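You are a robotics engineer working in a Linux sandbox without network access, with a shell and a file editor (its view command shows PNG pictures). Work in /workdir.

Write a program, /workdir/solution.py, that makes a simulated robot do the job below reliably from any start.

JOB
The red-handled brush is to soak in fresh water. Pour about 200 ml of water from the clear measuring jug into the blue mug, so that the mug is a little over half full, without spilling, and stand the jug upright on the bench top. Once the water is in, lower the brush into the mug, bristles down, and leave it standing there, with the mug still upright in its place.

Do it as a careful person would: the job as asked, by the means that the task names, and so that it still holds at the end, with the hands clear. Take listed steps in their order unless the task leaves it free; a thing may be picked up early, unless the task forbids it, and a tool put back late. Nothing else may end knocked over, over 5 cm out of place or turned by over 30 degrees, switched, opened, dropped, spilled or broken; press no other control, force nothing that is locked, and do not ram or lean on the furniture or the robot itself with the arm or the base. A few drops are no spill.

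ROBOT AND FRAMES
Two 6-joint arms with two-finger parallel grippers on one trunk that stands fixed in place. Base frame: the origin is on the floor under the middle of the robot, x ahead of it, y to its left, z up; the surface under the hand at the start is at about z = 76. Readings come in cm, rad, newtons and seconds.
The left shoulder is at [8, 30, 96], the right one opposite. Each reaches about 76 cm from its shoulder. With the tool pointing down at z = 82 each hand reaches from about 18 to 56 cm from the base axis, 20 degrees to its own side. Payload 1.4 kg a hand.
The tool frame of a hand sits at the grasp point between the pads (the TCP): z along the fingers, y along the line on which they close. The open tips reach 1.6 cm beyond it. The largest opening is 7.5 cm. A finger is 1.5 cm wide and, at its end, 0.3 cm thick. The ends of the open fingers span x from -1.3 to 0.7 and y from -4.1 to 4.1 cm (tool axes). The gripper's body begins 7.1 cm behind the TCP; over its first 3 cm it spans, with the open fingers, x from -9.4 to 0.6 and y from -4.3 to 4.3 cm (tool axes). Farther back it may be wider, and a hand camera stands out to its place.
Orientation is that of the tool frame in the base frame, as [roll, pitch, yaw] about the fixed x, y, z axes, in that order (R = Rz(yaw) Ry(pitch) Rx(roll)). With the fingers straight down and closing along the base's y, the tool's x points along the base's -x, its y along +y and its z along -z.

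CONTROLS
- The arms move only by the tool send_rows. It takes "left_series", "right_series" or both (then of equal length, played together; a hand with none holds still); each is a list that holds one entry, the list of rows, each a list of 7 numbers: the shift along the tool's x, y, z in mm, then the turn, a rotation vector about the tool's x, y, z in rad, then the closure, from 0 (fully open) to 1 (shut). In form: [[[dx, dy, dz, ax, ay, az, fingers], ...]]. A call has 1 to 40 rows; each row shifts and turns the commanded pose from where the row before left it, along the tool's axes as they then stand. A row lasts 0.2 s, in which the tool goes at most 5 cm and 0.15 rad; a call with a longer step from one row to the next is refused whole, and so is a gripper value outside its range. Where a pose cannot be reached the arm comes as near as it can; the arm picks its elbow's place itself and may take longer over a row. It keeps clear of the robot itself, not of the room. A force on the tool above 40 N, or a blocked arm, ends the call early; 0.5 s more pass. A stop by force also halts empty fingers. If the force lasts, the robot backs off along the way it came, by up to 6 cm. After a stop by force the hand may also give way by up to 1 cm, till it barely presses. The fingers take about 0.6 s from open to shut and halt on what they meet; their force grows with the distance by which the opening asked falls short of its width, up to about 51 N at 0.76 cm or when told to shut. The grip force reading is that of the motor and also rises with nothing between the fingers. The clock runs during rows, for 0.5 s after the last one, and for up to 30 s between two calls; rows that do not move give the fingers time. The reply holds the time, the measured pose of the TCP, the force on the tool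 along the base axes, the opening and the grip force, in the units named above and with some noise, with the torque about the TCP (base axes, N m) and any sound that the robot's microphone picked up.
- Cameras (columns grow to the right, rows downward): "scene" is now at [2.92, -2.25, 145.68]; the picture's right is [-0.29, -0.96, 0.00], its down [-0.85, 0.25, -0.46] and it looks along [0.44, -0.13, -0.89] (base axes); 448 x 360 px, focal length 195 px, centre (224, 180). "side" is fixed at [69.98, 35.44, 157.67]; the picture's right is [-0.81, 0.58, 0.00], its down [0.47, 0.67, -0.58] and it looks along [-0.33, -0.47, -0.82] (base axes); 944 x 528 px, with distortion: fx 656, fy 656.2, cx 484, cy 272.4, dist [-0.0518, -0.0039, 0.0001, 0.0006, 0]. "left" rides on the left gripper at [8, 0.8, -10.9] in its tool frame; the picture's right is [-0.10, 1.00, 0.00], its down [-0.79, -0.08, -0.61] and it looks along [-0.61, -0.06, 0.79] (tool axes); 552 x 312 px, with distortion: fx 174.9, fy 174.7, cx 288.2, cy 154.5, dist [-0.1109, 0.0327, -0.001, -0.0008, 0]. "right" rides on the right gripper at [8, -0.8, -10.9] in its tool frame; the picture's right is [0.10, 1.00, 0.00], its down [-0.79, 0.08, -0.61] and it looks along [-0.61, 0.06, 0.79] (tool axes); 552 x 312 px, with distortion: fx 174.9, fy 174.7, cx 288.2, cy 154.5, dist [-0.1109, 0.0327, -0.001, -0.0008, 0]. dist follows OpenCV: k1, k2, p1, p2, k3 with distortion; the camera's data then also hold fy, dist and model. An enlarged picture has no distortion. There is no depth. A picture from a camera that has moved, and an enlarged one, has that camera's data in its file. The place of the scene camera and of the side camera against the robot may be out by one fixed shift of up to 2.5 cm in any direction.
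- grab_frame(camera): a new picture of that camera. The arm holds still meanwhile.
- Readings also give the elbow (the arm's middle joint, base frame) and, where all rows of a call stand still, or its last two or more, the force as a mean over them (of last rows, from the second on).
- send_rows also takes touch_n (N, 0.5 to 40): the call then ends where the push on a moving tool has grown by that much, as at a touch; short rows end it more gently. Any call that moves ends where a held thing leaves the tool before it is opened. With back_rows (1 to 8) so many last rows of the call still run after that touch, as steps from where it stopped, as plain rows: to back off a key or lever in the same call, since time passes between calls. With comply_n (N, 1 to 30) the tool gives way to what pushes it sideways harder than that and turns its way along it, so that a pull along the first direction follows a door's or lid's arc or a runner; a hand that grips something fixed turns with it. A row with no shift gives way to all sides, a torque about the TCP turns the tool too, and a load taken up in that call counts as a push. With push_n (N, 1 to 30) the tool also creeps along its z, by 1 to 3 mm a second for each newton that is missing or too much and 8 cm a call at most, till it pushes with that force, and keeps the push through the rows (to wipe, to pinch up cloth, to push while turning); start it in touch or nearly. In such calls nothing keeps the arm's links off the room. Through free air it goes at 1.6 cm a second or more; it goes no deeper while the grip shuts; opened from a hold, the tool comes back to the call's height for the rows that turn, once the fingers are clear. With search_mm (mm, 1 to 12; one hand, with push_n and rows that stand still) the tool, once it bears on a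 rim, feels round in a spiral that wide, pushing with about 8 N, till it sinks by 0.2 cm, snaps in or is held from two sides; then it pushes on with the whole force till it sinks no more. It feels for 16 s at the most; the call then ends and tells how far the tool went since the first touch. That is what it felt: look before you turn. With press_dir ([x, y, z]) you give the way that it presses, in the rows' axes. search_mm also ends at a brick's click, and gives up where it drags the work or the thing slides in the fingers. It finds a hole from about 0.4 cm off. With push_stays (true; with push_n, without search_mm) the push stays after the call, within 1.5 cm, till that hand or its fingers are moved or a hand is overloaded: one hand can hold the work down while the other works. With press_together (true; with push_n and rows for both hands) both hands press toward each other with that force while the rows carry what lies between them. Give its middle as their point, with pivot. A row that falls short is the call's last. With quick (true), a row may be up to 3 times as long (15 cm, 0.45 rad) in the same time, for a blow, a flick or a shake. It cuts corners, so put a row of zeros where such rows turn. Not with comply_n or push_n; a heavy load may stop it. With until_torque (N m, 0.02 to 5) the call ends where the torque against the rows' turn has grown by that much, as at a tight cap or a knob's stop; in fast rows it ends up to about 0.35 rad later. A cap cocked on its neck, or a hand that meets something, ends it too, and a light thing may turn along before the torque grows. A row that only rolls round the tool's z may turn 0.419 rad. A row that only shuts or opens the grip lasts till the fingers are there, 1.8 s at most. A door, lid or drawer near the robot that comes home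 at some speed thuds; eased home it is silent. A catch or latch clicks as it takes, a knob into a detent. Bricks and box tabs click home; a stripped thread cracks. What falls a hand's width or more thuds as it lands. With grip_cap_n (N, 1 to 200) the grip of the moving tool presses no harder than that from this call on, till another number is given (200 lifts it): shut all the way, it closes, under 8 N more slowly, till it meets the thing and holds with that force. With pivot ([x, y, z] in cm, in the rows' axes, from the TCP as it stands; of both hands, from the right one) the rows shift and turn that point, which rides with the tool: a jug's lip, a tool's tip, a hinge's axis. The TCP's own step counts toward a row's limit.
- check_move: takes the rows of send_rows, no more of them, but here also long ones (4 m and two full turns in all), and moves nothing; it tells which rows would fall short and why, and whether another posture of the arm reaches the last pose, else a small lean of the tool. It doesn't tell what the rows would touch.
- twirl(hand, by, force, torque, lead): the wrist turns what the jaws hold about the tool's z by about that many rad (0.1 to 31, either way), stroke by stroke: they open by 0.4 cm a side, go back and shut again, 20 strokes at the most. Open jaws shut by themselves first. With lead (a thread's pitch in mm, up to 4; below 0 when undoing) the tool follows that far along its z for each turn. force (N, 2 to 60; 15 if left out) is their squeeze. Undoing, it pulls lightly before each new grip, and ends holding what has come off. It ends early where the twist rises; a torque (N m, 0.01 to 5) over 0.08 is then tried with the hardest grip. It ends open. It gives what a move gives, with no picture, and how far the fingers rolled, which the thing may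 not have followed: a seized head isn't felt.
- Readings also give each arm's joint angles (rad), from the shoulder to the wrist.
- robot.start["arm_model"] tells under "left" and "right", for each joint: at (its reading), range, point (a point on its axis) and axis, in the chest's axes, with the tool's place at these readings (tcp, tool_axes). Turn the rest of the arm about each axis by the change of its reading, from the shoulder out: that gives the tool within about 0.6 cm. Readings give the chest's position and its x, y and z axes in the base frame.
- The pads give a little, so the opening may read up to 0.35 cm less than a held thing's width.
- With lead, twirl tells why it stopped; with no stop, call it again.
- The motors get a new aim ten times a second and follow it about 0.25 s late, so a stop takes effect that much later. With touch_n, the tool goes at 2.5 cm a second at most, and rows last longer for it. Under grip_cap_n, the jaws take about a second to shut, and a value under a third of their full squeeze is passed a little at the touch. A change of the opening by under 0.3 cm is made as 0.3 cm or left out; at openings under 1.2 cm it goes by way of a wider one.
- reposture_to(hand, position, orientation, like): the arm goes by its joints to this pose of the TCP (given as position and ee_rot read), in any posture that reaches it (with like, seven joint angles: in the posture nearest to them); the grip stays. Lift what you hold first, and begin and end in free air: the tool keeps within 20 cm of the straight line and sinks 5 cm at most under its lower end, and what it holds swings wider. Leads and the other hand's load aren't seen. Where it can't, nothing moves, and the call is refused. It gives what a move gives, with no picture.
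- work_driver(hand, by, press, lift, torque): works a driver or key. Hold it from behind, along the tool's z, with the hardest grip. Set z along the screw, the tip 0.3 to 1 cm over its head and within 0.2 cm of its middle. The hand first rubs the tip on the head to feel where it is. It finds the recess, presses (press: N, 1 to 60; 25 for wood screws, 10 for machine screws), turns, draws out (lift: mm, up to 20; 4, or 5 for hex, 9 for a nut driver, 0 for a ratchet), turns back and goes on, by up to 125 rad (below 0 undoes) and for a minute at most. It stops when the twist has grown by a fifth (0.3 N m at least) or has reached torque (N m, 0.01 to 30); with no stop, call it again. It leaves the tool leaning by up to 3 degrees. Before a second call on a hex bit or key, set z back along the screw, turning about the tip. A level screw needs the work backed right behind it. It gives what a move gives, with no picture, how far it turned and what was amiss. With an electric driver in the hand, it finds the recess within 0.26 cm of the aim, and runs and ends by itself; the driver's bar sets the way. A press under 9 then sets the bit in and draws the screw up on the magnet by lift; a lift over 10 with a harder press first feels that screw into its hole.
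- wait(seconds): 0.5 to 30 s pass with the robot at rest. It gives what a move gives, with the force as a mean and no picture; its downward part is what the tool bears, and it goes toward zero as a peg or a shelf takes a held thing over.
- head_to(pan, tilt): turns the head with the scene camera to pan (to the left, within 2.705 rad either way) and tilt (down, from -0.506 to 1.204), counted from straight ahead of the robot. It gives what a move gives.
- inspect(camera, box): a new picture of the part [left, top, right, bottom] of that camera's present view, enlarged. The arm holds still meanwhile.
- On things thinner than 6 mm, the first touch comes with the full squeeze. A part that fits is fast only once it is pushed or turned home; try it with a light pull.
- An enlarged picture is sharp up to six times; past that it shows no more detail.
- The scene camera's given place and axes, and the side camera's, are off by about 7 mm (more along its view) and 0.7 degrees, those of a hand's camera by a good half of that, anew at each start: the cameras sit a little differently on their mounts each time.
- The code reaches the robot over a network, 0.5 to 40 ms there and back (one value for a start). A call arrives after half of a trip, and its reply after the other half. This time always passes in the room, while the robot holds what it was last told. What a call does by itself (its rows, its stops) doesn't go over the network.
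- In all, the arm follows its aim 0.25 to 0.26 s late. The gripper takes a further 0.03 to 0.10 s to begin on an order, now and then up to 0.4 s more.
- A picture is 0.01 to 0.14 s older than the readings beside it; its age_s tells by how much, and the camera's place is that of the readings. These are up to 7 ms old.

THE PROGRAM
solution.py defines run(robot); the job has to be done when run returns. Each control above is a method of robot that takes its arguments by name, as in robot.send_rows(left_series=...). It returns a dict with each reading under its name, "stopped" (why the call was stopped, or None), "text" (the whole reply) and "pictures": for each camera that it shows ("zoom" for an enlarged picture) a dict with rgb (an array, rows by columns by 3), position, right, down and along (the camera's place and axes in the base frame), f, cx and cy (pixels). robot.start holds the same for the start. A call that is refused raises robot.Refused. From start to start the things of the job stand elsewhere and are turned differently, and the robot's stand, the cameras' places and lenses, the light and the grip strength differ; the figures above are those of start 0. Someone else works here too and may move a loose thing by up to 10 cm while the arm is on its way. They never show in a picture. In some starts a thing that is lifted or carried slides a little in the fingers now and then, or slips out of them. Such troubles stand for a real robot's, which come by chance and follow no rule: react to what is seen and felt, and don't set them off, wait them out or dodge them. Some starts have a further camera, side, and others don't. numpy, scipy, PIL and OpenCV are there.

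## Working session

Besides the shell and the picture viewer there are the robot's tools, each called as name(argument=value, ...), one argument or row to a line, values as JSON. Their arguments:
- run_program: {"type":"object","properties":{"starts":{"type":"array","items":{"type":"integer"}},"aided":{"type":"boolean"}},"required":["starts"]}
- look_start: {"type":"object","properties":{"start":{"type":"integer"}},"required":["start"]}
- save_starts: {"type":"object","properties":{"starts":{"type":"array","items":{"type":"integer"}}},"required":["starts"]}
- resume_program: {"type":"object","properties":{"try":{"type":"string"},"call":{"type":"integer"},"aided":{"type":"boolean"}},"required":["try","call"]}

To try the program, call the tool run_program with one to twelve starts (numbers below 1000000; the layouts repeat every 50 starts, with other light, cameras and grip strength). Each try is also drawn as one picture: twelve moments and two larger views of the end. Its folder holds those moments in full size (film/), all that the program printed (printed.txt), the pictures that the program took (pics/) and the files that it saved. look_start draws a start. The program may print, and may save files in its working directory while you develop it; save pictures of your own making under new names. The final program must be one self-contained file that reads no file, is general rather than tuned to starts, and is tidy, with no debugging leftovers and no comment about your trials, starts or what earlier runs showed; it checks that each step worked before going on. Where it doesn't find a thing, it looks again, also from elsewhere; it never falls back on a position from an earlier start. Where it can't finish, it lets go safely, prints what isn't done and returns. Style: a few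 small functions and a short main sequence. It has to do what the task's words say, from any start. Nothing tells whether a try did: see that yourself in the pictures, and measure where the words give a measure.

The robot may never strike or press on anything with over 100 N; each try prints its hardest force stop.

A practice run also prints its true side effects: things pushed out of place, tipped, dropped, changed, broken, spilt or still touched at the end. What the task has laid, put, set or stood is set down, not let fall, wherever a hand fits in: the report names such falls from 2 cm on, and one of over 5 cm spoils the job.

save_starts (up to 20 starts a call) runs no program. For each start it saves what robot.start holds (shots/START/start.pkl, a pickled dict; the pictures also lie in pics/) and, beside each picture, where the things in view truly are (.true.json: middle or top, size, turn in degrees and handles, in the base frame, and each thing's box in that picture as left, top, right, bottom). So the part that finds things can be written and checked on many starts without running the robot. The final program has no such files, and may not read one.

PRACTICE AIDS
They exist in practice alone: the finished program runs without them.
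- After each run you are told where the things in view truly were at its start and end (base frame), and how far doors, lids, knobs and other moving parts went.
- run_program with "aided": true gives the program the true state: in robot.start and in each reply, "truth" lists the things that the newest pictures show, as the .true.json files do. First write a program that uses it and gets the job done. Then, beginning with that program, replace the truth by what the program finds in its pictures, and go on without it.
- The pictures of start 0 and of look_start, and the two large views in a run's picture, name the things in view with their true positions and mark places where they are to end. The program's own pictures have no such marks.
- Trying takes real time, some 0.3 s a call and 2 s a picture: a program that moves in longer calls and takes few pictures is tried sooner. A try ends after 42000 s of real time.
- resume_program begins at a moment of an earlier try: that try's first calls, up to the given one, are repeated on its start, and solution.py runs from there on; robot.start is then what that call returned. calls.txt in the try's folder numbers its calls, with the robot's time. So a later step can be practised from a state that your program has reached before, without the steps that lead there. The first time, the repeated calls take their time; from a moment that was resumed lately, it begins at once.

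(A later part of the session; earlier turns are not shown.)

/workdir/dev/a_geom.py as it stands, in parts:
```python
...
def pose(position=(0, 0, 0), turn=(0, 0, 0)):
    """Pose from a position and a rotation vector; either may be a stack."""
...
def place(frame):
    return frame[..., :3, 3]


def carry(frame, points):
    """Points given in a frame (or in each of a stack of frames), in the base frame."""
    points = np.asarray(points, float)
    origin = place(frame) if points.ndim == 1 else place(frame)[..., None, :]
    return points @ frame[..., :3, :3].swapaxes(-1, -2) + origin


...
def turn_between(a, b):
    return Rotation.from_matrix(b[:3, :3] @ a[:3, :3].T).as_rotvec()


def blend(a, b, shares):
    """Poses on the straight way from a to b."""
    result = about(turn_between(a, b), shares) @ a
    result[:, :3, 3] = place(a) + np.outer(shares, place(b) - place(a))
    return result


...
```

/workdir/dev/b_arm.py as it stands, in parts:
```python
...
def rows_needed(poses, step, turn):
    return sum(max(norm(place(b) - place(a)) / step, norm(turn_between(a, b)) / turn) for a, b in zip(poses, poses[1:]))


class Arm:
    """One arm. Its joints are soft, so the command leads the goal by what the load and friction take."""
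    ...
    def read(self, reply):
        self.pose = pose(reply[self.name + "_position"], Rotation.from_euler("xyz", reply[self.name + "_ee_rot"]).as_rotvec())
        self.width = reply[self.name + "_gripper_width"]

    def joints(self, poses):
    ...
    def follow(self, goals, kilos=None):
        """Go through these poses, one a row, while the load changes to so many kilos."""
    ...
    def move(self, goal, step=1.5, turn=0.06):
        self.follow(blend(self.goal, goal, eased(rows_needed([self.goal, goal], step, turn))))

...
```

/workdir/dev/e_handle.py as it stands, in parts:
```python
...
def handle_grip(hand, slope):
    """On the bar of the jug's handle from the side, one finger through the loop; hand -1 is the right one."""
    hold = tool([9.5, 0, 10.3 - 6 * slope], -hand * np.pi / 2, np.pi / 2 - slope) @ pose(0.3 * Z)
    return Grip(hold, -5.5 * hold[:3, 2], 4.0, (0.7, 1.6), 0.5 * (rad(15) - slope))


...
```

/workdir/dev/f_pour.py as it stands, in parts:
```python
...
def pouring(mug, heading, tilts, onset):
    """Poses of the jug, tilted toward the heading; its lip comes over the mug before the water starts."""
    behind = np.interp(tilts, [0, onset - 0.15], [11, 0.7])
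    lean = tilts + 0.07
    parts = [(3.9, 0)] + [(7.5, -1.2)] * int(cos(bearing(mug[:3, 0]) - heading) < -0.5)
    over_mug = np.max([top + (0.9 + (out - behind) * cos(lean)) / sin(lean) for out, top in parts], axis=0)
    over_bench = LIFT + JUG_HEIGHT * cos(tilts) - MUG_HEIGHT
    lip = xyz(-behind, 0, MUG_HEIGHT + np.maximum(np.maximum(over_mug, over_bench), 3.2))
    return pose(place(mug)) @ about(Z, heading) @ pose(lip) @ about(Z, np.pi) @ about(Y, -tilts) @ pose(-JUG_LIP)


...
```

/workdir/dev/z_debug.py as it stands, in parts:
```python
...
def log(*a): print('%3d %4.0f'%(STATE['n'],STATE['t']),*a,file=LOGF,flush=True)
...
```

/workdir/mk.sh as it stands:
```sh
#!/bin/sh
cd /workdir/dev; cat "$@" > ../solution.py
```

```bash
cd /workdir && cat dev/g_brush.py dev/h_main.py dev/z_debug.py mkd.sh mont.py
```

```text
# ---------------------------------------------------------------- the brush

def dipping(mug, heading, height):
    """Pose of the upright brush, its bristles' end so high over the mug's rim and its flat facing the heading."""
    return pose(place(mug) + np.multiply.outer(MUG_HEIGHT + BRUSH_END + height, Z)) @ about(Z, heading + np.pi) @ about(Y, np.pi / 2)


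def plan_dip(arm, grip, mug, obstacles):
    """How freely the brush goes into the mug in this grip, and the heading for it."""
    headings = bearing(place(mug) - arm.base) + rad(np.arange(-45, 46, 5))
    heights = np.array([5, -2, MUG_FLOOR - MUG_HEIGHT])
    hands = np.array([dipping(mug, heading, heights) for heading in headings]) @ grip.hold
    free = np.minimum(ease(arm, hands, grip.opening, obstacles).min(1), PLENTY)
    best = np.argmax(free - 0.1 * abs(wrap(headings - bearing(place(mug)) + arm.side * rad(35))))
    return free[best], headings[best]


def dip_options(arms, mug, obstacles):
    """Arms, grips and headings with which the brush can be stood in the mug."""
    options = [(arm, grip, *plan_dip(arm, grip, mug, obstacles)) for arm in arms for grip in DIP_GRIPS]
    options = [option for option in options if option[2] > ENOUGH]
    if not options:
        raise Trouble("the mug is out of reach")
    return options


def dip_merits(options, brushes, obstacles):
    """For each option, how well a brush lies for it."""
    free = np.array([np.minimum(grip_ease(arm, brushes, grip, obstacles), at_mug) for arm, grip, at_mug, _ in options])
    costs = np.array([grip.cost for _, grip, _, _ in options])
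    return (3 * np.clip(free, -0.5, PLENTY).T + 2.0 * (free.T > ENOUGH) - costs).T


def brush_in_hand(arm, view, hold):
    """The tool's pose in the brush's frame, from where the picture shows the brush."""
    grasp = pose(place(hold) * X)
    model = [(colour, points - place(grasp), weight) for colour, points, weight in BRUSH.fine]
    seen, score = view.fit(model, arm.pose @ inv(hold) @ grasp, [1.5, 1.5, 2.5], [0.1, 0.25, 0.25], caution=0.05)
    return inv(seen @ inv(grasp)) @ arm.pose, score


def dip(arm, eyes, mug, heading):
    hold = arm.grip.hold
    arm.rise(place(arm.goal)[2] + 10)
    arm.swing(dipping(pose([46, 16 * arm.side, BENCH]), 0, 6) @ hold)
    arm.swing(dipping(mug, heading, 5) @ hold)
    for height in (2, 1.2, 1.2):
        arm.trim()
        hold, score = brush_in_hand(arm, eyes.look(carry(mug, 18 * Z), 32), hold)
        note("brush", arm, hold, score)
        arm.move(dipping(mug, heading, height) @ hold)
    arm.move(dipping(mug, heading, MUG_FLOOR - MUG_HEIGHT) @ hold, step=0.6)
    note("down", arm, hold, 0)
    eyes.look(carry(mug, 12 * Z), 32)
    grip, arm.grip = arm.grip, None
    arm.open_to(grip.opening)
    arm.kilos = 0
    arm.move(arm.goal @ pose(-7 * Z))
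    arm.rise(108)
    arm.park()
    eyes.look(carry(mug, 12 * Z), 32)


def stand_brush(arms, eyes):
    for _ in range(5):
        mug, jug, brush = eyes.find(MUG), eyes.find(JUG), eyes.find(BRUSH)
        obstacles = np.vstack([posts(MUG, mug), posts(JUG, jug)])
        options = dip_options(arms, mug, obstacles)
        merits = dip_merits(options, brush, obstacles)
        if merits.max() > 1.5:
            break
        shift_thing(arms, eyes, BRUSH, brush, BRUSH_GRIPS, obstacles, lambda brushes: dip_merits(options, brushes, obstacles).max(0), 0.07)
    else:
        raise Trouble("the brush would not come to lie handy")
    arm, grip, _, heading = options[merits.argmax()]
    take(arm, eyes, BRUSH, brush, grip, 0.07)
    dip(arm, eyes, mug, heading)


def run(robot):
    arms = [Arm(robot, "right"), Arm(robot, "left")]
    for arm in arms:
        arm.park()
    eyes = Eyes(robot)
    eyes.calibrate(arms)
    fill_mug(arms, eyes)
    stand_brush(arms, eyes)


# ---- debugging hooks (development only)
import pickle
np.set_printoptions(precision=1,suppress=True,linewidth=200); deg=np.degrees
TRUTH={}; LOGF=open('log.txt','w'); STATE={'t':0,'n':0}; VIEWS=[]
NAMES={'jug':'measuring jug','mug':'mug','brush':'dusting brush'}
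def log(*a): print('%3d %4.0f'%(STATE['n'],STATE['t']),*a,file=LOGF,flush=True)
class Spy:
    def __init__(s,r): s.r=r; s.start=r.start; s.Refused=r.Refused; s.note(r.start)
    def note(s,r):
        for t in r.get('truth',[]):
            o=TRUTH.get(t['name'])
            TRUTH[t['name']]=t
        STATE['t']=r.get('time',STATE['t'])
        if r.get('stopped'): log('STOPPED',r['stopped'])
        for l in r.get('text','').split('\n'):
            if any(w in l for w in('sound','heard','microphone','out of reach')): log('TEXT',l[:200])
    def __getattr__(s,n):
        def f(**k):
            STATE['n']+=1; r=getattr(s.r,n)(**k); s.note(r); return r
        return f
def truepose(name,guess):
    t=TRUTH.get(NAMES[name])
    if not t or 'handles' not in t: return None
    c,h={'jug':([1.55,0,7.25],[9.62,0,8.0]),'mug':([1.9,0,4.75],[7.25,0,5.5]),'brush':([0,0,0],[-6.4,0,0])}[name]
    def f(x):
        P=pose(x[:3])@guess@pose(turn=x[3:])
        return np.r_[(carry(P,c)-t['centre'])/.04,(carry(P,h)-t['handles'][0])/.04,(deg(np.arccos(np.clip(P[2,2],-1,1)))-t['tilt'])/.4*(name!='brush'),x[3:]/.1]
    x=least_squares(f,np.zeros(6)+1e-3).x
    return pose(x[:3])@guess@pose(turn=x[3:])
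def cmp(name,P):
    T=truepose(name,P)
    if T is None: return ''
    pt={'jug':JUG_LIP,'mug':[0,0,9.5],'brush':[11,0,0]}[name]
    return 'true-est pt %s rot %s tilt %s'%(carry(T,pt)-carry(P,pt),deg(turn_between(P,T)@P[:3,:3]).round(0),TRUTH[NAMES[name]]['tilt'])
def fp(P): return '(%.1f %.1f %.1f %.0f)'%(*place(P),deg(bearing(P[:3,0])))
def note(tag,arm,hold,score):
    name='brush' if abs(arm.grip.hold[2,3])<3 else 'jug'; P=arm.pose@inv(hold); T=truepose(name,P); M=truepose('mug',pose([55,0,76]))
    rel=carry(T,JUG_LIP if name=='jug' else [11,0,0])-carry(M,9.5*Z) if T is not None and M is not None else ''
    log(tag,'s%.2f w%.2f'%(score,arm.width),'tilt %.1f'%deg(np.arccos(P[2,2])),'hold',place(hold)-place(arm.grip.hold),cmp(name,P),'rel',rel)
def hook(cls,name,after):
    old=getattr(cls,name) if cls else globals()[name]
    def new(*a,**k):
        try: r=old(*a,**k)
        except Trouble as t: log('TROUBLE in',name,t); raise
        after(r,*a); return r
    setattr(cls,name,new) if cls else globals().__setitem__(name,new)
def gdesc(g):
    h=g.hold
    return 'rim%d/%d'%(deg(bearing(place(h))),deg(np.arccos(-h[2,2]))) if h[2,3]>11 else 'side%d/%d'%(np.sign(h[1,2]),deg(np.arcsin(-h[2,2]))+.5) if h[2,3]>5 else 'x%.0f a%.0f %+d'%(h[0,3],-deg(np.arcsin(h[0,2])),np.sign(h[0,0]))
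hook(View,'fit',lambda r,*a:STATE.__setitem__('score',r[1]))
hook(Eyes,'look',lambda r,e,*a:VIEWS.append((STATE['n'],e.offset,a)) or pickle.dump(VIEWS,open('views.pkl','wb')))
hook(Eyes,'calibrate',lambda r,e,*a:log('offset',e.offset))
hook(Eyes,'check',lambda r,e,t,f,*a:log('check',t.name,'s%.2f'%STATE['score'],None if r is None else fp(r)+' '+cmp(t.name,r)))
hook(None,'jug_level',lambda r,*a:log('level %.2f'%r))
hook(None,'plan_pour',lambda r,a,m,l:log('pour plan',gdesc(r[0]),'%.0f'%deg(r[1]-bearing(place(m)))))
hook(None,'plan_shift',lambda r,*a:log('shift',r[0].name,gdesc(r[1]),r[2],'%.0f'%deg(r[3])))
hook(None,'check_hold',lambda r,a,t,g:log('held',t.name,gdesc(g),'w%.2f'%a.width,'err',place(a.pose)-place(a.goal),cmp(t.name,a.pose@inv(g.hold))))
_run=run
def run(robot):
    try: _run(Spy(robot))
    finally: log('END',{n:(TRUTH[m]['centre'],TRUTH[m].get('tilt')) for n,m in NAMES.items() if m in TRUTH})
#!/bin/sh
/workdir/mk.sh a_geom.py b_arm.py c_see.py d_things.py e_handle.py f_pour.py g_brush.py h_main.py "$@"
import sys,glob
from PIL import Image
def mont(files,cols,w,out='pics/m1.png'):
    ims=[Image.open(f).convert('RGB') if isinstance(f,str) else Image.fromarray(f) for f in files]
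    ims=[i.resize((w,round(i.height*w/i.width)),Image.LANCZOS) for i in ims]
    rows=[ims[i:i+cols] for i in range(0,len(ims),cols)]
    W=Image.new('RGB',(w*cols,sum(max(i.height for i in r) for r in rows))); y=0
    for r in rows:
        for k,i in enumerate(r): W.paste(i,(k*w,y))
        y+=max(i.height for i in r)
    W.save('/workdir/'+out)
if __name__=='__main__': mont(sys.argv[3:],int(sys.argv[1]),int(sys.argv[2]))
```

```bash
cd /workdir && ls runs/013_start49 runs/013_start49/pics runs/013_start49/film runs/013_start0/film | head -100; cat runs/013_start49/log.txt; tail -15 runs/013_start49/calls.txt | cut -c1-300
```

```text
runs/013_start0/film:
00_0s.png
01_5s.png
02_5s.png
03_9s.png
04_18s.png
05_27s.png
06_27s.png
07_33s.png
08_38s.png
09_44s.png
10_44s.png
11_46s.png

runs/013_start49:
calls.txt
film
film.png
log.txt
pics
printed.txt
solution.py
views.pkl

runs/013_start49/film:
00_0s.png
01_5s.png
02_9s.png
03_18s.png
04_27s.png
05_34s.png
06_34s.png
07_39s.png
08_44s.png
09_54s.png
10_60s.png
11_60s.png

runs/013_start49/pics:
000_left.json
000_left.png
000_right.json
000_right.png
000_scene.json
000_scene.png
000_side.json
000_side.png
007_scene.json
007_scene.png
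008_zoom.json
008_zoom.png
014_zoom.json
014_zoom.png
018_zoom.json
018_zoom.png
019_zoom.json
019_zoom.png
020_zoom.json
020_zoom.png
021_zoom.json
021_zoom.png
026_zoom.json
026_zoom.png
040_zoom.json
040_zoom.png
043_zoom.json
043_zoom.png
 14   27 offset [-1.7 -0.6 -0. ]
 16   27 check mug s0.77 (60.1 -3.8 76.0 105) true-est pt [ 0.6  0.1 -0. ] rot [ 0. -0.  0.] tilt 0
 18   27 check jug s0.76 (52.3 -19.1 76.0 -72) true-est pt [ 0.4  0.3 -0.1] rot [ 0. -0.  2.] tilt 0
 18   27 level 6.80
 18   27 pour plan side1/15 120
 22   35 check jug s0.76 (52.3 -19.1 76.0 -72) true-est pt [ 0.4  0.3 -0.1] rot [ 0. -0.  2.] tilt 0
 27   41 held jug side1/15 w0.99 err [0.2 0.5 0.5] true-est pt [-0.1  0.5 -1.3] rot [-2. -4.  4.] tilt 2
 29   44 held jug side1/15 w0.97 err [ 0.2 -0.1  0.1] true-est pt [-0.3  0.6 -2.1] rot [-1. -7.  4.] tilt 7
 33   55 align s0.58 w0.97 tilt 44.0 hold [ 0.3  0.6 -0.2] true-est pt [ 1.1  0.3 -0.7] rot [-1. -1.  2.] tilt 45 rel [ 0.2 -1.6  4.2]
 36   57 align s0.62 w0.97 tilt 38.8 hold [ 0.4  0.6 -0.7] true-est pt [ 1.1  0.2 -0.8] rot [ 1. -0.  1.] tilt 39 rel [ 0.7 -0.7  3.8]
 38   60 STOPPED stopped in row 5 (right hand): the arm was blocked; the commanded pose is now the measured one
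 38   60 END {'jug': ([66.4, -15.9, 87.2], 42), 'mug': ([60.1, -1.7, 80.7], 0), 'brush': ([35.9, 12.0, 76.8], 0)}
24 38.0 s send_rows
25 38.9 s send_rows
26 40.1 s send_rows
27 41.0 s send_rows
28 43.1 s send_rows
29 44.1 s send_rows
30 48.4 s send_rows
31 53.8 s send_rows
32 54.7 s send_rows
33 54.7 s inspect
34 56.1 s send_rows
35 57.0 s send_rows
36 57.0 s inspect
37 58.2 s send_rows
38 60.2 s send_rows
```

```bash
cd /workdir && python mont.py 2 800 runs/013_start49/pics/040_zoom.png runs/013_start49/pics/043_zoom.png runs/013_start49/film/09_54s.png runs/013_start49/film/10_60s.png
```

```text
(no output)
```

View /workdir/pics/m1.png

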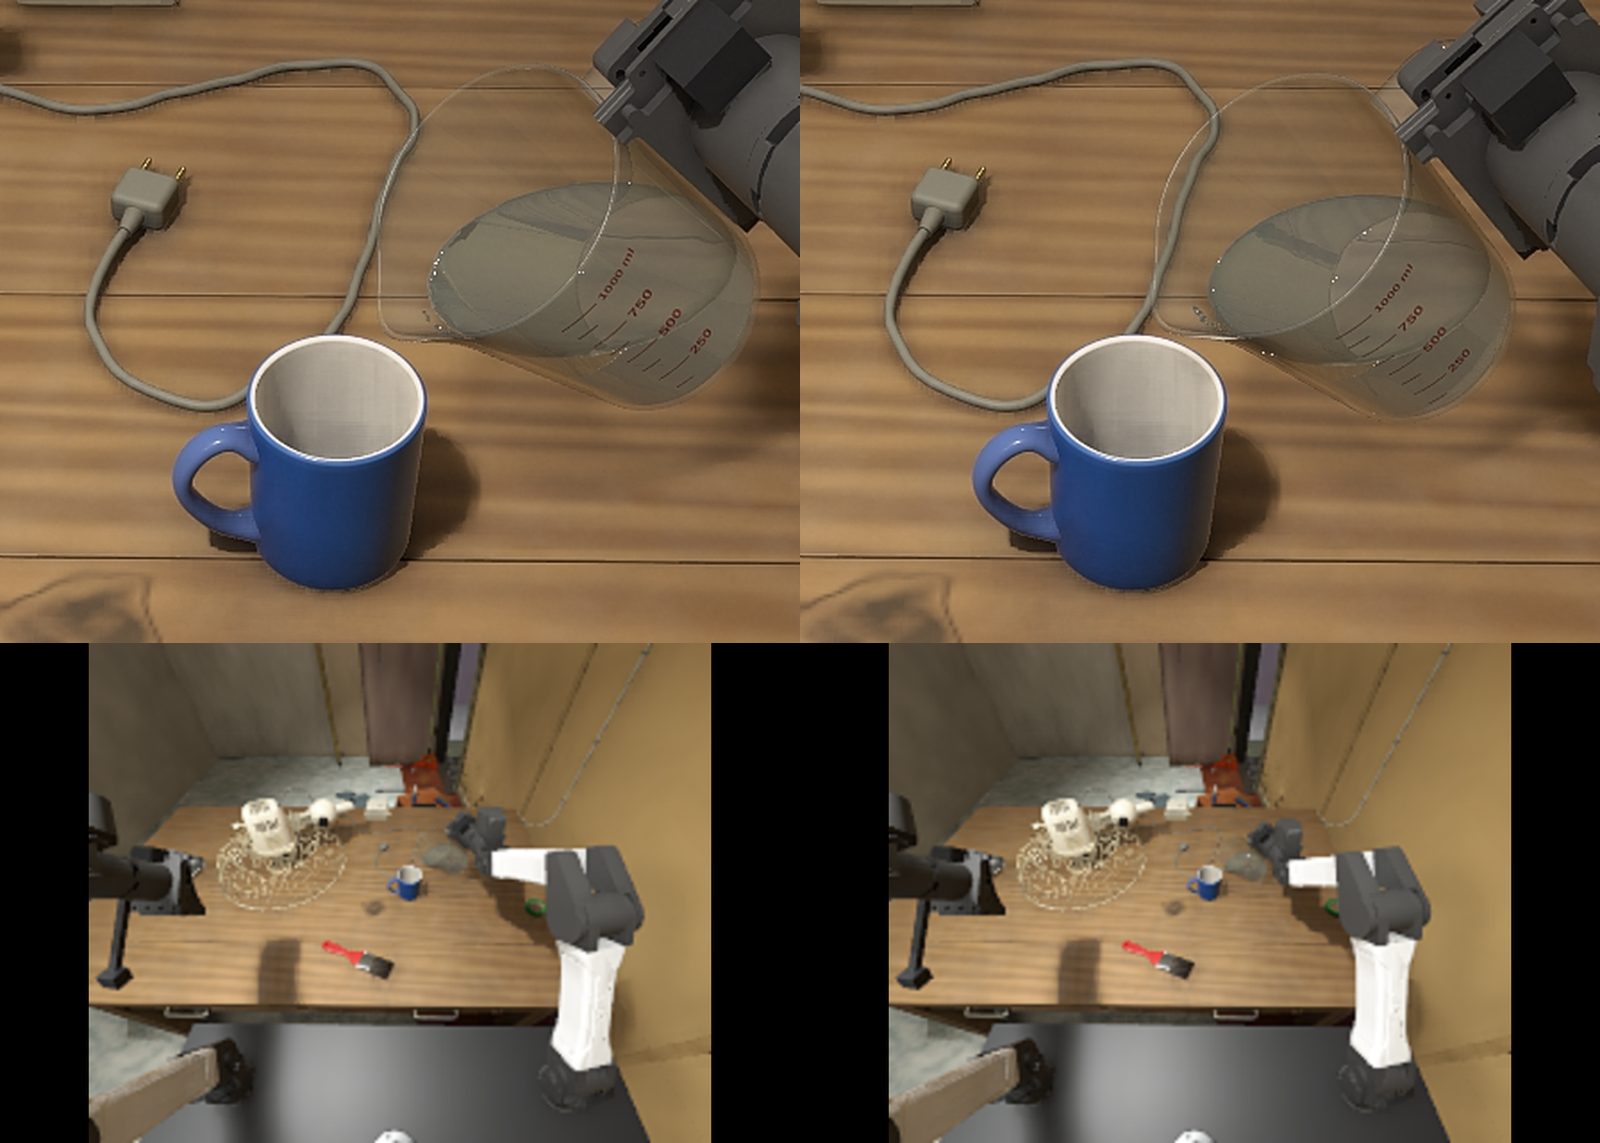

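```bash
cd /workdir && python - <<'E'
import re
s=open('dev/z_debug.py').read()
s=s.replace("_run=run\n","""_send=Arm.send
def send(arm,commands):
    last=commands[-1]; first=arm.sent; p0=arm.pose
    try: _send(arm,commands)
    finally:
        if arm.kilos>0.2 and VERBOSE: log('   send',len(commands),'cmd %.1f/%.2f'%(norm(place(last)-place(first)),norm(turn_between(first,last))),'went %.1f/%.2f'%(norm(place(p0)-place(arm.pose)),norm(turn_between(p0,arm.pose))),'lead %.1f/%.2f'%(norm(place(last)-place(arm.pose)),norm(turn_between(arm.pose,last))),'dq',(arm.joints(last)-arm.joints(arm.pose))*100,'F',STATE.get('F'))
Arm.send=send; VERBOSE=True
_run=run
""")
s=s.replace("        STATE['t']=r.get('time',STATE['t'])\n","        STATE['t']=r.get('time',STATE['t']); STATE['F']=r.get('right_wrist_force',STATE.get('F'))\n")
open('dev/z_debug.py','w').write(s)
s=open('dev/f_pour.py').read()
s=s.replace("np.maximum(np.maximum(over_mug, over_bench), 3.2))","np.maximum(np.maximum(over_mug, over_bench), 3.2) + 1.5)")
open('dev/f_pour.py','w').write(s)
E
./mkd.sh z_debug.py
```

```text
(no output)
```

run_program(
  starts=[49],
  aided=true,
)

```text
start 49: the program crashed; ended at 60 s after 38 calls; force stops 0; side effects: water jug tipped; water jug is still touched; picture: runs/014_start49/film.png
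truly, at the start (base frame, cm): measuring jug middle [53.5, -20.3, 83.2], turned -70.0 degrees; mug middle [60.2, -1.8, 80.7], turned 104.0 degrees; wooden bench top top [68.0, 25.0, 76.0], turned -90.0 degrees; dusting brush middle [35.9, 12.0, 76.8], turned -113.0 degrees; insulating tape middle [54.0, -45.0, 76.9], turned -90.0 degrees; right bench drawer middle [45.4, -11.0, 63.6], slid to 0.0 (shut 0.0, open 34.0); white fan head middle [75.5, 44.0, 92.0], turned -152.0 degrees; white guard nut middle [75.5, 44.0, 84.6], turned -152.0 degrees; rear fan guard middle [75.5, 44.0, 80.9], turned -152.0 degrees; swing knob middle [71.5, 51.5, 95.5], slid to 0.0 (shut 0.0, open 0.8); motor shaft middle [75.5, 44.0, 80.6], turned to 0.0 degrees (shut 0.0, open 360.0); black speed dial middle [79.0, 26.5, 91.8], turned to 0.0 degrees (shut 0.0, open 135.0); left bench drawer middle [45.4, 61.0, 63.6], slid to 0.0 (shut 0.0, open 34.0); neck bracket middle [79.6, 36.3, 91.7], turned to -0.0 degrees (shut 0.0, open 35.0); round fan neck middle [82.3, 31.1, 91.8], turned -152.0 degrees; grey motor lead middle [81.0, 33.7, 100.9]
truly, at the end (base frame, cm): measuring jug middle [66.5, -15.6, 86.4], turned -47.0 degrees; mug middle [59.9, -1.3, 80.7], turned 102.0 degrees; wooden bench top top [68.0, 25.0, 76.0], turned -90.0 degrees; dusting brush middle [35.9, 12.0, 76.8], turned -113.0 degrees; grey fan plug middle [83.7, 6.5, 77.0], turned -110.0 degrees; insulating tape middle [54.0, -45.0, 76.9], turned -90.0 degrees; right bench drawer middle [45.4, -11.0, 63.6], slid to 0.0 (shut 0.0, open 34.0); grey fan cord middle [90.1, 12.7, 78.0]
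truly, parts that move: right bench drawer slides from 0 (shut) to 340 (open) mm: 0 at the start, 0 to 0 on the way, 0 at the end; swing knob slides from 0 (shut) to 8 (open) mm: 0 at the start, 0 to 0 on the way, 0 at the end; motor shaft turns from 0 (shut) to 360 (open) degrees: 0 at the start, 0 to 0 on the way, 0 at the end; black speed dial turns from 0 (shut) to 135 (open) degrees: 0 at the start, 0 to 0 on the way, 0 at the end; left bench drawer slides from 0 (shut) to 340 (open) mm: 0 at the start, 0 to 0 on the way, 0 at the end; neck bracket turns from 0 (shut) to 35 (open) degrees: -0 at the start, -0 to -0 on the way, -0 at the end
Traceback (most recent call last):
  File "solution.py", line 848, in run
    try: _run(Spy(robot))
         ~~~~^^^^^^^^^^^^
  File "solution.py", line 778, in run
    fill_mug(arms, eyes)
    ~~~~~~~~^^^^^^^^^^^^
  File "solution.py", line 689, in fill_mug
    pour(arm, eyes, mug, heading, level)
    ~~~~^^^^^^^^^^^^^^^^^^^^^^^^^^^^^^^^
  File "solution.py", line 666, in pour
    arm.follow(pouring(mug, heading, tilt + step * eased(3), onset) @ hold, kilos - 0.017 * max(0, np.degrees(tilt + step - onset)))
    ~~~~~~~~~~^^^^^^^^^^^^^^^^^^^^^^^^^^^^^^^^^^^^^^^^^^^^^^^^^^^^^^^^^^^^^^^^^^^^^^^^^^^^^^^^^^^^^^^^^^^^^^^^^^^^^^^^^^^^^^^^^^^^^^
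  File "solution.py", line 171, in follow
    self.send(self.tool_at(np.clip(joints + torques / STIFFNESS + self.bias, JOINT_LOW, JOINT_HIGH)))
    ~~~~~~~~~^^^^^^^^^^^^^^^^^^^^^^^^^^^^^^^^^^^^^^^^^^^^^^^^^^^^^^^^^^^^^^^^^^^^^^^^^^^^^^^^^^^^^^^^
  File "solution.py", line 842, in send
    try: _send(arm,commands)
         ~~~~~^^^^^^^^^^^^^^
  File "solution.py", line 162, in send
    raise Trouble(f"the {self.name} arm stopped short: {reply['stopped'] or 'out of reach'}")
<run_path>.Trouble: the right arm stopped short: stopped in row 5 (right hand): the arm was blocked; the commanded pose is now the measured one
```

```bash
cd /workdir && cat runs/014_start49/log.txt
```

```text
 14   27 offset [-1.5 -0.6 -0.1]
 16   27 check mug s0.77 (60.1 -3.8 76.0 105) true-est pt [ 0.5  0.2 -0. ] rot [ 0. -0.  0.] tilt 0
 18   27 check jug s0.76 (52.4 -19.1 76.0 -72) true-est pt [ 0.3  0.3 -0.1] rot [ 0. -0.  2.] tilt 0
 18   27 level 6.80
 18   27 pour plan side1/15 120
 22   35 check jug s0.77 (52.4 -19.1 76.0 -71) true-est pt [ 0.4  0.3 -0.1] rot [ 0. -0.  1.] tilt 0
 27   41 held jug side1/15 w0.99 err [0.2 0.5 0.4] true-est pt [-0.   0.5 -1.2] rot [-2. -4.  3.] tilt 2
 28   43    send 8 cmd 7.7/0.16 went 1.0/0.04 lead 5.9/0.17 dq [ 0.2 -5.4 -2.5 -9.8  1.5  4.3] F [1.6, 0.3, -13.1]
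 29   44    send 2 cmd 1.2/0.04 went 1.4/0.04 lead 5.6/0.16 dq [ -0.   -4.9  -1.7 -10.8   1.9   5. ] F [4.1, -0.8, -8.3]
 29   44 held jug side1/15 w0.97 err [ 0.2 -0.   0.3] true-est pt [-0.2  0.5 -2.1] rot [-1. -6.  3.] tilt 7
 30   48    send 19 cmd 16.6/0.14 went 16.6/0.11 lead 6.1/0.15 dq [-0.3 -2.7 -5.4 -8.4  4.4  4.3] F [-8.0, 0.7, -5.2]
 31   54    send 24 cmd 16.8/0.69 went 14.3/0.65 lead 8.9/0.24 dq [  0.3  -6.7  -3.  -13.8  -0.2  -0. ] F [10.5, 1.2, -6.2]
 32   55    send 2 cmd 0.2/0.01 went 0.3/0.00 lead 9.0/0.24 dq [  0.1  -6.7  -3.1 -14.4   0.5   0.4] F [7.6, 0.9, -7.2]
 33   55 align s0.50 w0.97 tilt 40.7 hold [ 0.4  2.8 -0.3] true-est pt [ 2.3 -0.5 -2.1] rot [-3. -4.  7.] tilt 45 rel [ 0.3 -2.1  5.1]
 34   56    send 4 cmd 3.4/0.07 went 2.5/0.07 lead 8.1/0.23 dq [ -0.5  -3.3  -5.5 -14.1   1.2   1.5] F [-13.6, -2.0, -5.0]
 35   57    send 2 cmd 1.3/0.01 went 1.1/0.01 lead 8.1/0.22 dq [ -0.7  -3.   -5.9 -13.8   1.6   1.7] F [-6.2, -0.9, -5.1]
 36   57 align s0.55 w0.97 tilt 41.5 hold [ 0.2  2.3 -0.4] true-est pt [ 1.1 -0.1 -1.2] rot [ 0. -1.  8.] tilt 42 rel [ 1.9 -1.1  4.1]
 37   58    send 2 cmd 0.6/0.06 went 0.5/0.06 lead 8.1/0.21 dq [ -0.7  -4.4  -4.7 -12.8   2.1   2.3] F [-2.0, 0.3, -7.0]
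 38   60 STOPPED stopped in row 5 (right hand): the arm was blocked; the commanded pose is now the measured one
 38   60    send 5 cmd 1.8/0.11 went 3.5/0.14 lead 13.0/0.36 dq [  1.1  -8.8  -4.1 -22.7   1.3   0.3] F [0.6, -0.5, -1.0]
 38   60 END {'jug': ([66.5, -15.6, 86.4], 42), 'mug': ([59.9, -1.3, 80.7], 0), 'brush': ([35.9, 12.0, 76.8], 0)}
```

```bash
cd /workdir && cat > solution.py <<'E'
import numpy as np
def run(robot):
    for n in (2,3,4,4,4,5,6,8,12,20):
        r=robot.send_rows(right_series=[[[0,0,0,0,0,0,1]]*n])
        print(n,r['time'],r['right_position'],r['stopped'])
        if r['stopped']: print(r['text']); break
E
```

```text
(no output)
```

resume_program(
  try="014_start49",
  call=32,
  aided=true,
)

```text
start 49: the program ran to its end; ended at 74 s after 10 calls; force stops 0; side effects: water jug tipped; water jug is still touched; picture: runs/015_start49/film.png
truly, at the start (base frame, cm): measuring jug middle [53.5, -20.3, 83.2], turned -70.0 degrees; mug middle [60.2, -1.8, 80.7], turned 104.0 degrees; wooden bench top top [68.0, 25.0, 76.0], turned -90.0 degrees; dusting brush middle [35.9, 12.0, 76.8], turned -113.0 degrees; insulating tape middle [54.0, -45.0, 76.9], turned -90.0 degrees; right bench drawer middle [45.4, -11.0, 63.6], slid to 0.0 (shut 0.0, open 34.0); white fan head middle [75.5, 44.0, 92.0], turned -152.0 degrees; white guard nut middle [75.5, 44.0, 84.6], turned -152.0 degrees; rear fan guard middle [75.5, 44.0, 80.9], turned -152.0 degrees; swing knob middle [71.5, 51.5, 95.5], slid to 0.0 (shut 0.0, open 0.8); motor shaft middle [75.5, 44.0, 80.6], turned to 0.0 degrees (shut 0.0, open 360.0); black speed dial middle [79.0, 26.5, 91.8], turned to 0.0 degrees (shut 0.0, open 135.0); left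 bench drawer middle [45.4, 61.0, 63.6], slid to 0.0 (shut 0.0, open 34.0); neck bracket middle [79.6, 36.3, 91.7], turned to -0.0 degrees (shut 0.0, open 35.0); round fan neck middle [82.3, 31.1, 91.8], turned -152.0 degrees; grey motor lead middle [81.0, 33.7, 100.9]
truly, at the end (base frame, cm): measuring jug middle [65.9, -15.6, 91.4], turned -55.0 degrees; mug middle [60.2, -1.8, 80.7], turned 104.0 degrees; wooden bench top top [68.0, 25.0, 76.0], turned -90.0 degrees; dusting brush middle [35.9, 12.0, 76.8], turned -113.0 degrees; insulating tape middle [54.0, -45.0, 76.9], turned -90.0 degrees; grey fan plug middle [83.7, 6.5, 77.0], turned -110.0 degrees; right bench drawer middle [45.4, -11.0, 63.6], slid to 0.0 (shut 0.0, open 34.0); grey fan cord middle [90.1, 12.7, 78.0]
truly, parts that move: right bench drawer slides from 0 (shut) to 340 (open) mm: 0 at the start, 0 to 0 on the way, 0 at the end; swing knob slides from 0 (shut) to 8 (open) mm: 0 at the start, 0 to 0 on the way, 0 at the end; motor shaft turns from 0 (shut) to 360 (open) degrees: 0 at the start, 0 to 0 on the way, 0 at the end; black speed dial turns from 0 (shut) to 135 (open) degrees: 0 at the start, 0 to 0 on the way, 0 at the end; left bench drawer slides from 0 (shut) to 340 (open) mm: 0 at the start, 0 to 0 on the way, 0 at the end; neck bracket turns from 0 (shut) to 35 (open) degrees: -0 at the start, -0 to -0 on the way, -0 at the end
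2 55.6 [68.16, -19.46, 98.96] None
3 56.7 [68.16, -19.46, 98.96] None
4 58.0 [68.15, -19.45, 98.96] None
4 59.4 [68.14, -19.45, 98.96] None
4 60.7 [68.14, -19.45, 98.96] None
5 62.2 [68.13, -19.45, 98.96] None
6 64.0 [68.12, -19.44, 98.97] None
8 66.1 [68.11, -19.45, 98.96] None
12 69.0 [68.1, -19.44, 98.96] None
20 73.5 [68.09, -19.44, 98.97] None
```

```bash
cd /workdir && cat > dev/e7.py <<'E'
np.set_printoptions(precision=1,suppress=True,linewidth=200)
def run(robot):
    f=open('log.txt','w')
    arm=Arm(robot,'right'); arm.closure=1.0
    arm.kilos=0.66; hold=handle_grip(-1,rad(15)).hold; arm.load_point=carry(inv(hold),4.3*Z)
    keep=[]; s=arm.send; arm.send=lambda c:keep.append(c[-1]); arm.follow([arm.goal]); arm.send=s; arm.sent=keep[0]
    arm.move(pose([-4,0,8])@arm.goal@pose(turn=0.4*Z*np.sign((arm.goal@pose(turn=0.4*Z)@inv(hold))[2,2]-(arm.goal@inv(hold))[2,2])))
    home=arm.goal
    def test(name,shift,turn,n):
        p0=arm.pose; c0=arm.sent
        cmds=[pose(np.array(shift)*k/n)@c0@pose(turn=np.array(turn)*k/n) for k in range(1,n+1)]
        lead0=norm(place(c0)-place(p0))
        try:
            arm.send(cmds); print(name,shift,turn,n,'ok lead %.1f -> %.1f'%(lead0,norm(place(arm.sent)-place(arm.pose))),'went',place(arm.pose)-place(p0),file=f)
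        except Trouble as t: print(name,shift,turn,n,'lead %.1f'%lead0,str(t)[28:75],file=f)
        try: arm.follow([home]*2)
        except Trouble as t: print('  back',str(t)[28:75],file=f); arm.follow([home]*2)
        f.flush()
    for n in (3,4,5,10):
        test('up',[0,0,1.0],[0,0,0],n)
        test('down',[0,0,-1.0],[0,0,0],n)
        test('side',[0,1.0,0],[0,0,0],n)
        test('roll',[0,0,0],[0,0,0.1],n)
    for d in (0.3,2,4,8): test('up',[0,0,d],[0,0,0],10)
    for d in (2,4,8): test('side',[0,d,0],[0,0,0],10)
    for d in (4,8): test('side',[0,d,0],[0,0,0],20)
E
./mk.sh a_geom.py b_arm.py c_see.py d_things.py e_handle.py e7.py
```

```text
(no output)
```

resume_program(
  try="014_start49",
  call=32,
)

```text
start 49: the program crashed; ended at 71 s after 12 calls; force stops 0; side effects: water jug is still touched; picture: runs/016_start49/film.png
truly, at the start (base frame, cm): measuring jug middle [53.5, -20.3, 83.2], turned -70.0 degrees; mug middle [60.2, -1.8, 80.7], turned 104.0 degrees; wooden bench top top [68.0, 25.0, 76.0], turned -90.0 degrees; dusting brush middle [35.9, 12.0, 76.8], turned -113.0 degrees; insulating tape middle [54.0, -45.0, 76.9], turned -90.0 degrees; right bench drawer middle [45.4, -11.0, 63.6], slid to 0.0 (shut 0.0, open 34.0); white fan head middle [75.5, 44.0, 92.0], turned -152.0 degrees; white guard nut middle [75.5, 44.0, 84.6], turned -152.0 degrees; rear fan guard middle [75.5, 44.0, 80.9], turned -152.0 degrees; swing knob middle [71.5, 51.5, 95.5], slid to 0.0 (shut 0.0, open 0.8); motor shaft middle [75.5, 44.0, 80.6], turned to 0.0 degrees (shut 0.0, open 360.0); black speed dial middle [79.0, 26.5, 91.8], turned to 0.0 degrees (shut 0.0, open 135.0); left bench drawer middle [45.4, 61.0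, 63.6], slid to 0.0 (shut 0.0, open 34.0); neck bracket middle [79.6, 36.3, 91.7], turned to -0.0 degrees (shut 0.0, open 35.0); round fan neck middle [82.3, 31.1, 91.8], turned -152.0 degrees; grey motor lead middle [81.0, 33.7, 100.9]
truly, at the end (base frame, cm): measuring jug middle [60.9, -13.3, 100.1], turned -63.0 degrees; mug middle [60.2, -1.8, 80.7], turned 104.0 degrees; wooden bench top top [68.0, 25.0, 76.0], turned -90.0 degrees; dusting brush middle [35.9, 12.0, 76.8], turned -113.0 degrees; insulating tape middle [54.0, -45.0, 76.9], turned -90.0 degrees; grey fan plug middle [83.7, 6.5, 77.0], turned -110.0 degrees
truly, parts that move: right bench drawer slides from 0 (shut) to 340 (open) mm: 0 at the start, 0 to 0 on the way, 0 at the end; swing knob slides from 0 (shut) to 8 (open) mm: 0 at the start, 0 to 0 on the way, 0 at the end; motor shaft turns from 0 (shut) to 360 (open) degrees: 0 at the start, 0 to 0 on the way, 0 at the end; black speed dial turns from 0 (shut) to 135 (open) degrees: 0 at the start, 0 to 0 on the way, 0 at the end; left bench drawer slides from 0 (shut) to 340 (open) mm: 0 at the start, 0 to 0 on the way, 0 at the end; neck bracket turns from 0 (shut) to 35 (open) degrees: -0 at the start, -0 to -0 on the way, -0 at the end
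Traceback (most recent call last):
  File "solution.py", line 600, in test
    try: arm.follow([home]*2)
         ~~~~~~~~~~^^^^^^^^^^
  File "solution.py", line 171, in follow
    self.send(self.tool_at(np.clip(joints + torques / STIFFNESS + self.bias, JOINT_LOW, JOINT_HIGH)))
    ~~~~~~~~~^^^^^^^^^^^^^^^^^^^^^^^^^^^^^^^^^^^^^^^^^^^^^^^^^^^^^^^^^^^^^^^^^^^^^^^^^^^^^^^^^^^^^^^^
  File "solution.py", line 162, in send
    raise Trouble(f"the {self.name} arm stopped short: {reply['stopped'] or 'out of reach'}")
<run_path>.Trouble: the right arm stopped short: stopped in row 4 (right hand): the arm was blocked; the commanded pose is now the measured one

During handling of the above exception, another exception occurred:

Traceback (most recent call last):
  File "solution.py", line 604, in run
    test('up',[0,0,1.0],[0,0,0],n)
    ~~~~^^^^^^^^^^^^^^^^^^^^^^^^^^
  File "solution.py", line 601, in test
    except Trouble as t: print('  back',str(t)[28:75],file=f); arm.follow([home]*2)
                                                               ~~~~~~~~~~^^^^^^^^^^
  File "solution.py", line 171, in follow
    self.send(self.tool_at(np.clip(joints + torques / STIFFNESS + self.bias, JOINT_LOW, JOINT_HIGH)))
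    ~~~~~~~~~^^^^^^^^^^^^^^^^^^^^^^^^^^^^^^^^^^^^^^^^^^^^^^^^^^^^^^^^^^^^^^^^^^^^^^^^^^^^^^^^^^^^^^^^
  File "solution.py", line 162, in send
    raise Trouble(f"the {self.name} arm stopped short: {reply['stopped'] or 'out of reach'}")
<run_path>.Trouble: the right arm stopped short: stopped in row 4 (right hand): the arm was blocked; the commanded pose is now the measured one
```

```bash
cd /workdir && cat runs/016_start49/log.txt
```

```text
up [0, 0, 1.0] [0, 0, 0] 3 ok lead 7.9 -> 8.1 went [0.  0.  0.8]
down [0, 0, -1.0] [0, 0, 0] 3 ok lead 7.2 -> 7.0 went [-0.2 -0.  -0.8]
side [0, 1.0, 0] [0, 0, 0] 3 ok lead 8.1 -> 7.7 went [0.  0.6 0.4]
roll [0, 0, 0] [0, 0, 0.1] 3 ok lead 7.6 -> 7.7 went [-0.1 -0.1 -0.1]
up [0, 0, 1.0] [0, 0, 0] 4 lead 7.6  stopped in row 4 (right hand): the arm was blo
  back  stopped in row 4 (right hand): the arm was blo
```

```bash
cd /workdir && cat > dev/e7.py <<'E'
np.set_printoptions(precision=1,suppress=True,linewidth=200)
def run(robot):
    f=open('log.txt','w')
    def P(*a): print(*a,file=f,flush=True)
    arm=Arm(robot,'right'); arm.closure=1.0
    arm.kilos=0.66; hold=handle_grip(-1,rad(15)).hold; arm.load_point=carry(inv(hold),4.3*Z)
    keep=[]; s=arm.send; arm.send=lambda c:keep.append(c[-1]); arm.follow([arm.goal]); arm.send=s; arm.sent=keep[0]
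    arm.move(pose([-4,0,12])@arm.goal@pose(turn=0.4*Z*np.sign((arm.goal@pose(turn=0.4*Z)@inv(hold))[2,2]-(arm.goal@inv(hold))[2,2])))
    home=arm.sent; T=[robot.wait(seconds=0.5)['time']]
    def raw(cmds,**k):
        rows=[]
        for c in cmds:
            st=inv(arm.sent)@c; arm.sent=c; rows.append(np.r_[10*place(st),turn_between(np.eye(4),st),1].tolist())
        r=robot.send_rows(right_series=[rows],**k); arm.read(r); dt=r['time']-T[0]; T[0]=r['time']; return r['stopped'],dt
    def back():
        for _ in range(8):
            n=int(rows_needed([arm.sent,home],4.5,0.14))+1
            st,_=raw(blend(arm.sent,home,np.arange(1,n+1)/n)[:2])
            if st: P('   back stopped'); arm.sent=arm.pose
            elif n<=2: break
        r=robot.wait(seconds=0.6); arm.read(r); T[0]=r['time']
    first=[1]
    def test(shift,turn,n,still=0,**k):
        p0=arm.pose; c0=arm.sent
        cmds=[pose(np.array(shift)*min(i,n)/n)@c0@pose(turn=np.array(turn)*min(i,n)/n) for i in range(1,n+1+still)]
        st,dt=raw(cmds,**k)
        P(shift,turn,n,still,k,'at',place(p0),'lead %.1f'%norm(place(c0)-place(p0)),'dt %.1f'%dt,'went',place(arm.pose)-place(p0),(st or 'ok')[:18])
        if st:
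            arm.sent=arm.pose
            if first:
                first.pop(); p=arm.pose; arm.read(robot.wait(seconds=1.5)); P('   then',place(arm.pose)-place(p))
        back()
    O=[0,0,0]
    test([0,0,1],O,4)
    test([0,0,1],O,3,3)
    test([0,0,1],O,1,6)
    test([0,0,1],O,10)
    test([0,0,.2],O,10)
    test([0,0,-1],O,10)
    test([0,1,0],O,10)
    test(O,[0,0,.1],10)
    for d in (2,4,8): test([0,0,d],O,10)
    for d in (2,4,8): test([0,d,0],O,10)
    test([0,0,-4],O,10)
    test([0,0,1],O,10,quick=True)
    test([0,0,1],O,10,touch_n=40)
E
./mk.sh a_geom.py b_arm.py c_see.py d_things.py e_handle.py e7.py
```

```text
(no output)
```

resume_program(
  try="014_start49",
  call=32,
)

```text
start 49: the program ran to its end; ended at 194 s after 99 calls; force stops 0; side effects: spilled 41 ml or g; water jug was dropped, not set down; something was spilt; picture: runs/017_start49/film.png
truly, at the start (base frame, cm): measuring jug middle [53.5, -20.3, 83.2], turned -70.0 degrees; mug middle [60.2, -1.8, 80.7], turned 104.0 degrees; wooden bench top top [68.0, 25.0, 76.0], turned -90.0 degrees; dusting brush middle [35.9, 12.0, 76.8], turned -113.0 degrees; insulating tape middle [54.0, -45.0, 76.9], turned -90.0 degrees; right bench drawer middle [45.4, -11.0, 63.6], slid to 0.0 (shut 0.0, open 34.0); white fan head middle [75.5, 44.0, 92.0], turned -152.0 degrees; white guard nut middle [75.5, 44.0, 84.6], turned -152.0 degrees; rear fan guard middle [75.5, 44.0, 80.9], turned -152.0 degrees; swing knob middle [71.5, 51.5, 95.5], slid to 0.0 (shut 0.0, open 0.8); motor shaft middle [75.5, 44.0, 80.6], turned to 0.0 degrees (shut 0.0, open 360.0); black speed dial middle [79.0, 26.5, 91.8], turned to 0.0 degrees (shut 0.0, open 135.0); left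 bench drawer middle [45.4, 61.0, 63.6], slid to 0.0 (shut 0.0, open 34.0); neck bracket middle [79.6, 36.3, 91.7], turned to -0.0 degrees (shut 0.0, open 35.0); round fan neck middle [82.3, 31.1, 91.8], turned -152.0 degrees; grey motor lead middle [81.0, 33.7, 100.9]
truly, at the end (base frame, cm): measuring jug middle [69.3, -23.5, 83.2], turned -28.0 degrees; mug middle [60.1, -1.8, 80.7], turned 104.0 degrees; wooden bench top top [68.0, 25.0, 76.0], turned -90.0 degrees; dusting brush middle [35.9, 12.0, 76.8], turned -113.0 degrees
truly, parts that move: right bench drawer slides from 0 (shut) to 340 (open) mm: 0 at the start, 0 to 0 on the way, 0 at the end; swing knob slides from 0 (shut) to 8 (open) mm: 0 at the start, 0 to 0 on the way, 0 at the end; motor shaft turns from 0 (shut) to 360 (open) degrees: 0 at the start, 0 to 0 on the way, 0 at the end; black speed dial turns from 0 (shut) to 135 (open) degrees: 0 at the start, 0 to 0 on the way, 0 at the end; left bench drawer slides from 0 (shut) to 340 (open) mm: 0 at the start, 0 to 0 on the way, 0 at the end; neck bracket turns from 0 (shut) to 35 (open) degrees: -0 at the start, -0 to -0 on the way, -0 at the end
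```

```bash
cd /workdir && cat runs/017_start49/log.txt
```

```text
[0, 0, 1] [0, 0, 0] 4 0 {} at [ 63.9 -19.1 110.5] lead 8.0 dt 1.3 went [ 0.  -0.1  1.2] ok
[0, 0, 1] [0, 0, 0] 3 3 {} at [ 63.9 -19.1 111.3] lead 7.2 dt 1.7 went [-0.  -0.   0.4] ok
[0, 0, 1] [0, 0, 0] 1 6 {} at [ 64.  -19.2 111.5] lead 7.1 dt 1.9 went [-0.1 -0.   0. ] ok
[0, 0, 1] [0, 0, 0] 10 0 {} at [ 63.9 -19.2 111.4] lead 7.1 dt 2.6 went [-0.  -0.   0.4] ok
[0, 0, 0.2] [0, 0, 0] 10 0 {} at [ 63.9 -19.2 111.5] lead 7.0 dt 3.1 went [-1.3 -0.4 -5.8] stopped in row 10 
   then [ 0.  0. -0.]
   back stopped
   back stopped
   back stopped
   back stopped
   back stopped
[0, 0, -1] [0, 0, 0] 10 0 {} at [ 63.4 -19.8 108.3] lead 0.1 dt 2.6 went [ 0.1 -0.  -0.8] ok
   back stopped
   back stopped
[0, 1, 0] [0, 0, 0] 10 0 {} at [ 64.4 -19.5 115.2] lead 3.4 dt 3.0 went [-0.9  0.7 -6.2] stopped in row 10 
   back stopped
   back stopped
   back stopped
   back stopped
   back stopped
   back stopped
   back stopped
[0, 0, 0] [0, 0, 0.1] 10 0 {} at [ 62.5 -20.4 105.1] lead 0.1 dt 2.5 went [ 0.  -0.1  0. ] ok
   back stopped
   back stopped
   back stopped
   back stopped
   back stopped
   back stopped
[0, 0, 2] [0, 0, 0] 10 0 {} at [ 62.5 -20.3 105. ] lead 0.0 dt 2.5 went [-0.1 -0.1  0.7] ok
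   back stopped
   back stopped
   back stopped
   back stopped
   back stopped
   back stopped
[0, 0, 4] [0, 0, 0] 10 0 {} at [ 62.5 -20.5 104.9] lead 0.0 dt 2.5 went [-0.1 -0.1  2. ] ok
[0, 0, 8] [0, 0, 0] 10 0 {} at [ 64.1 -19.7 115.5] lead 3.1 dt 2.5 went [-1.2 -0.3  9.2] ok
   back stopped
   back stopped
   back stopped
   back stopped
   back stopped
   back stopped
[0, 2, 0] [0, 0, 0] 10 0 {} at [ 63.4 -20.  108. ] lead 0.2 dt 2.5 went [-0.2  1.7 -0.3] ok
   back stopped
   back stopped
   back stopped
   back stopped
[0, 4, 0] [0, 0, 0] 10 0 {} at [ 64.1 -19.2 118.8] lead 0.5 dt 2.5 went [ 0.1  4.  -0.1] ok
[0, 8, 0] [0, 0, 0] 10 0 {} at [ 64.7 -19.  117.9] lead 0.7 dt 2.6 went [-0.5  7.9  0.7] ok
[0, 0, -4] [0, 0, 0] 10 0 {} at [ 64.8 -19.  117.7] lead 1.0 dt 2.5 went [-0.3 -0.  -3.5] ok
[0, 0, 1] [0, 0, 0] 10 0 {'quick': True} at [ 64.6 -19.  117.5] lead 1.0 dt 2.5 went [-0.   0.   1.1] ok
[0, 0, 1] [0, 0, 0] 10 0 {'touch_n': 40} at [ 64.6 -19.1 118.1] lead 0.4 dt 2.5 went [-0.  -0.   0.6] ok
```

```bash
cd /workdir && python - <<'E'
s=open('dev/e7.py').read()
i=s.index("    def back():")
s=s[:i]+'''    rng=np.random.default_rng(1)
    for still in (2,1,0):
        for k in range(30):
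            n=int(rng.choice([1,2,3,5,10,20])); size=rng.choice([.1,.3,1,2.])
            c0=arm.sent; p0=arm.pose
            tgt=pose(rng.normal(size=3)*size*.6)@pose(place(c0)*.8+place(home)*.2-place(c0))@c0@pose(turn=rng.normal(size=3)*size*.01)
            cmds=list(blend(c0,tgt,np.arange(1,n+1)/n))+[tgt]*still
            st,dt=raw(cmds)
            if st or still==0: P(still,k,n,'cmd',place(tgt)-place(c0),'lead0 %.1f'%norm(place(c0)-place(p0)),'went',place(arm.pose)-place(p0),(st or 'ok')[:18])
            if st: return
        P('passed',still)
'''
open('dev/e7.py','w').write(s)
E
./mk.sh a_geom.py b_arm.py c_see.py d_things.py e_handle.py e7.py
```

```text
(no output)
```

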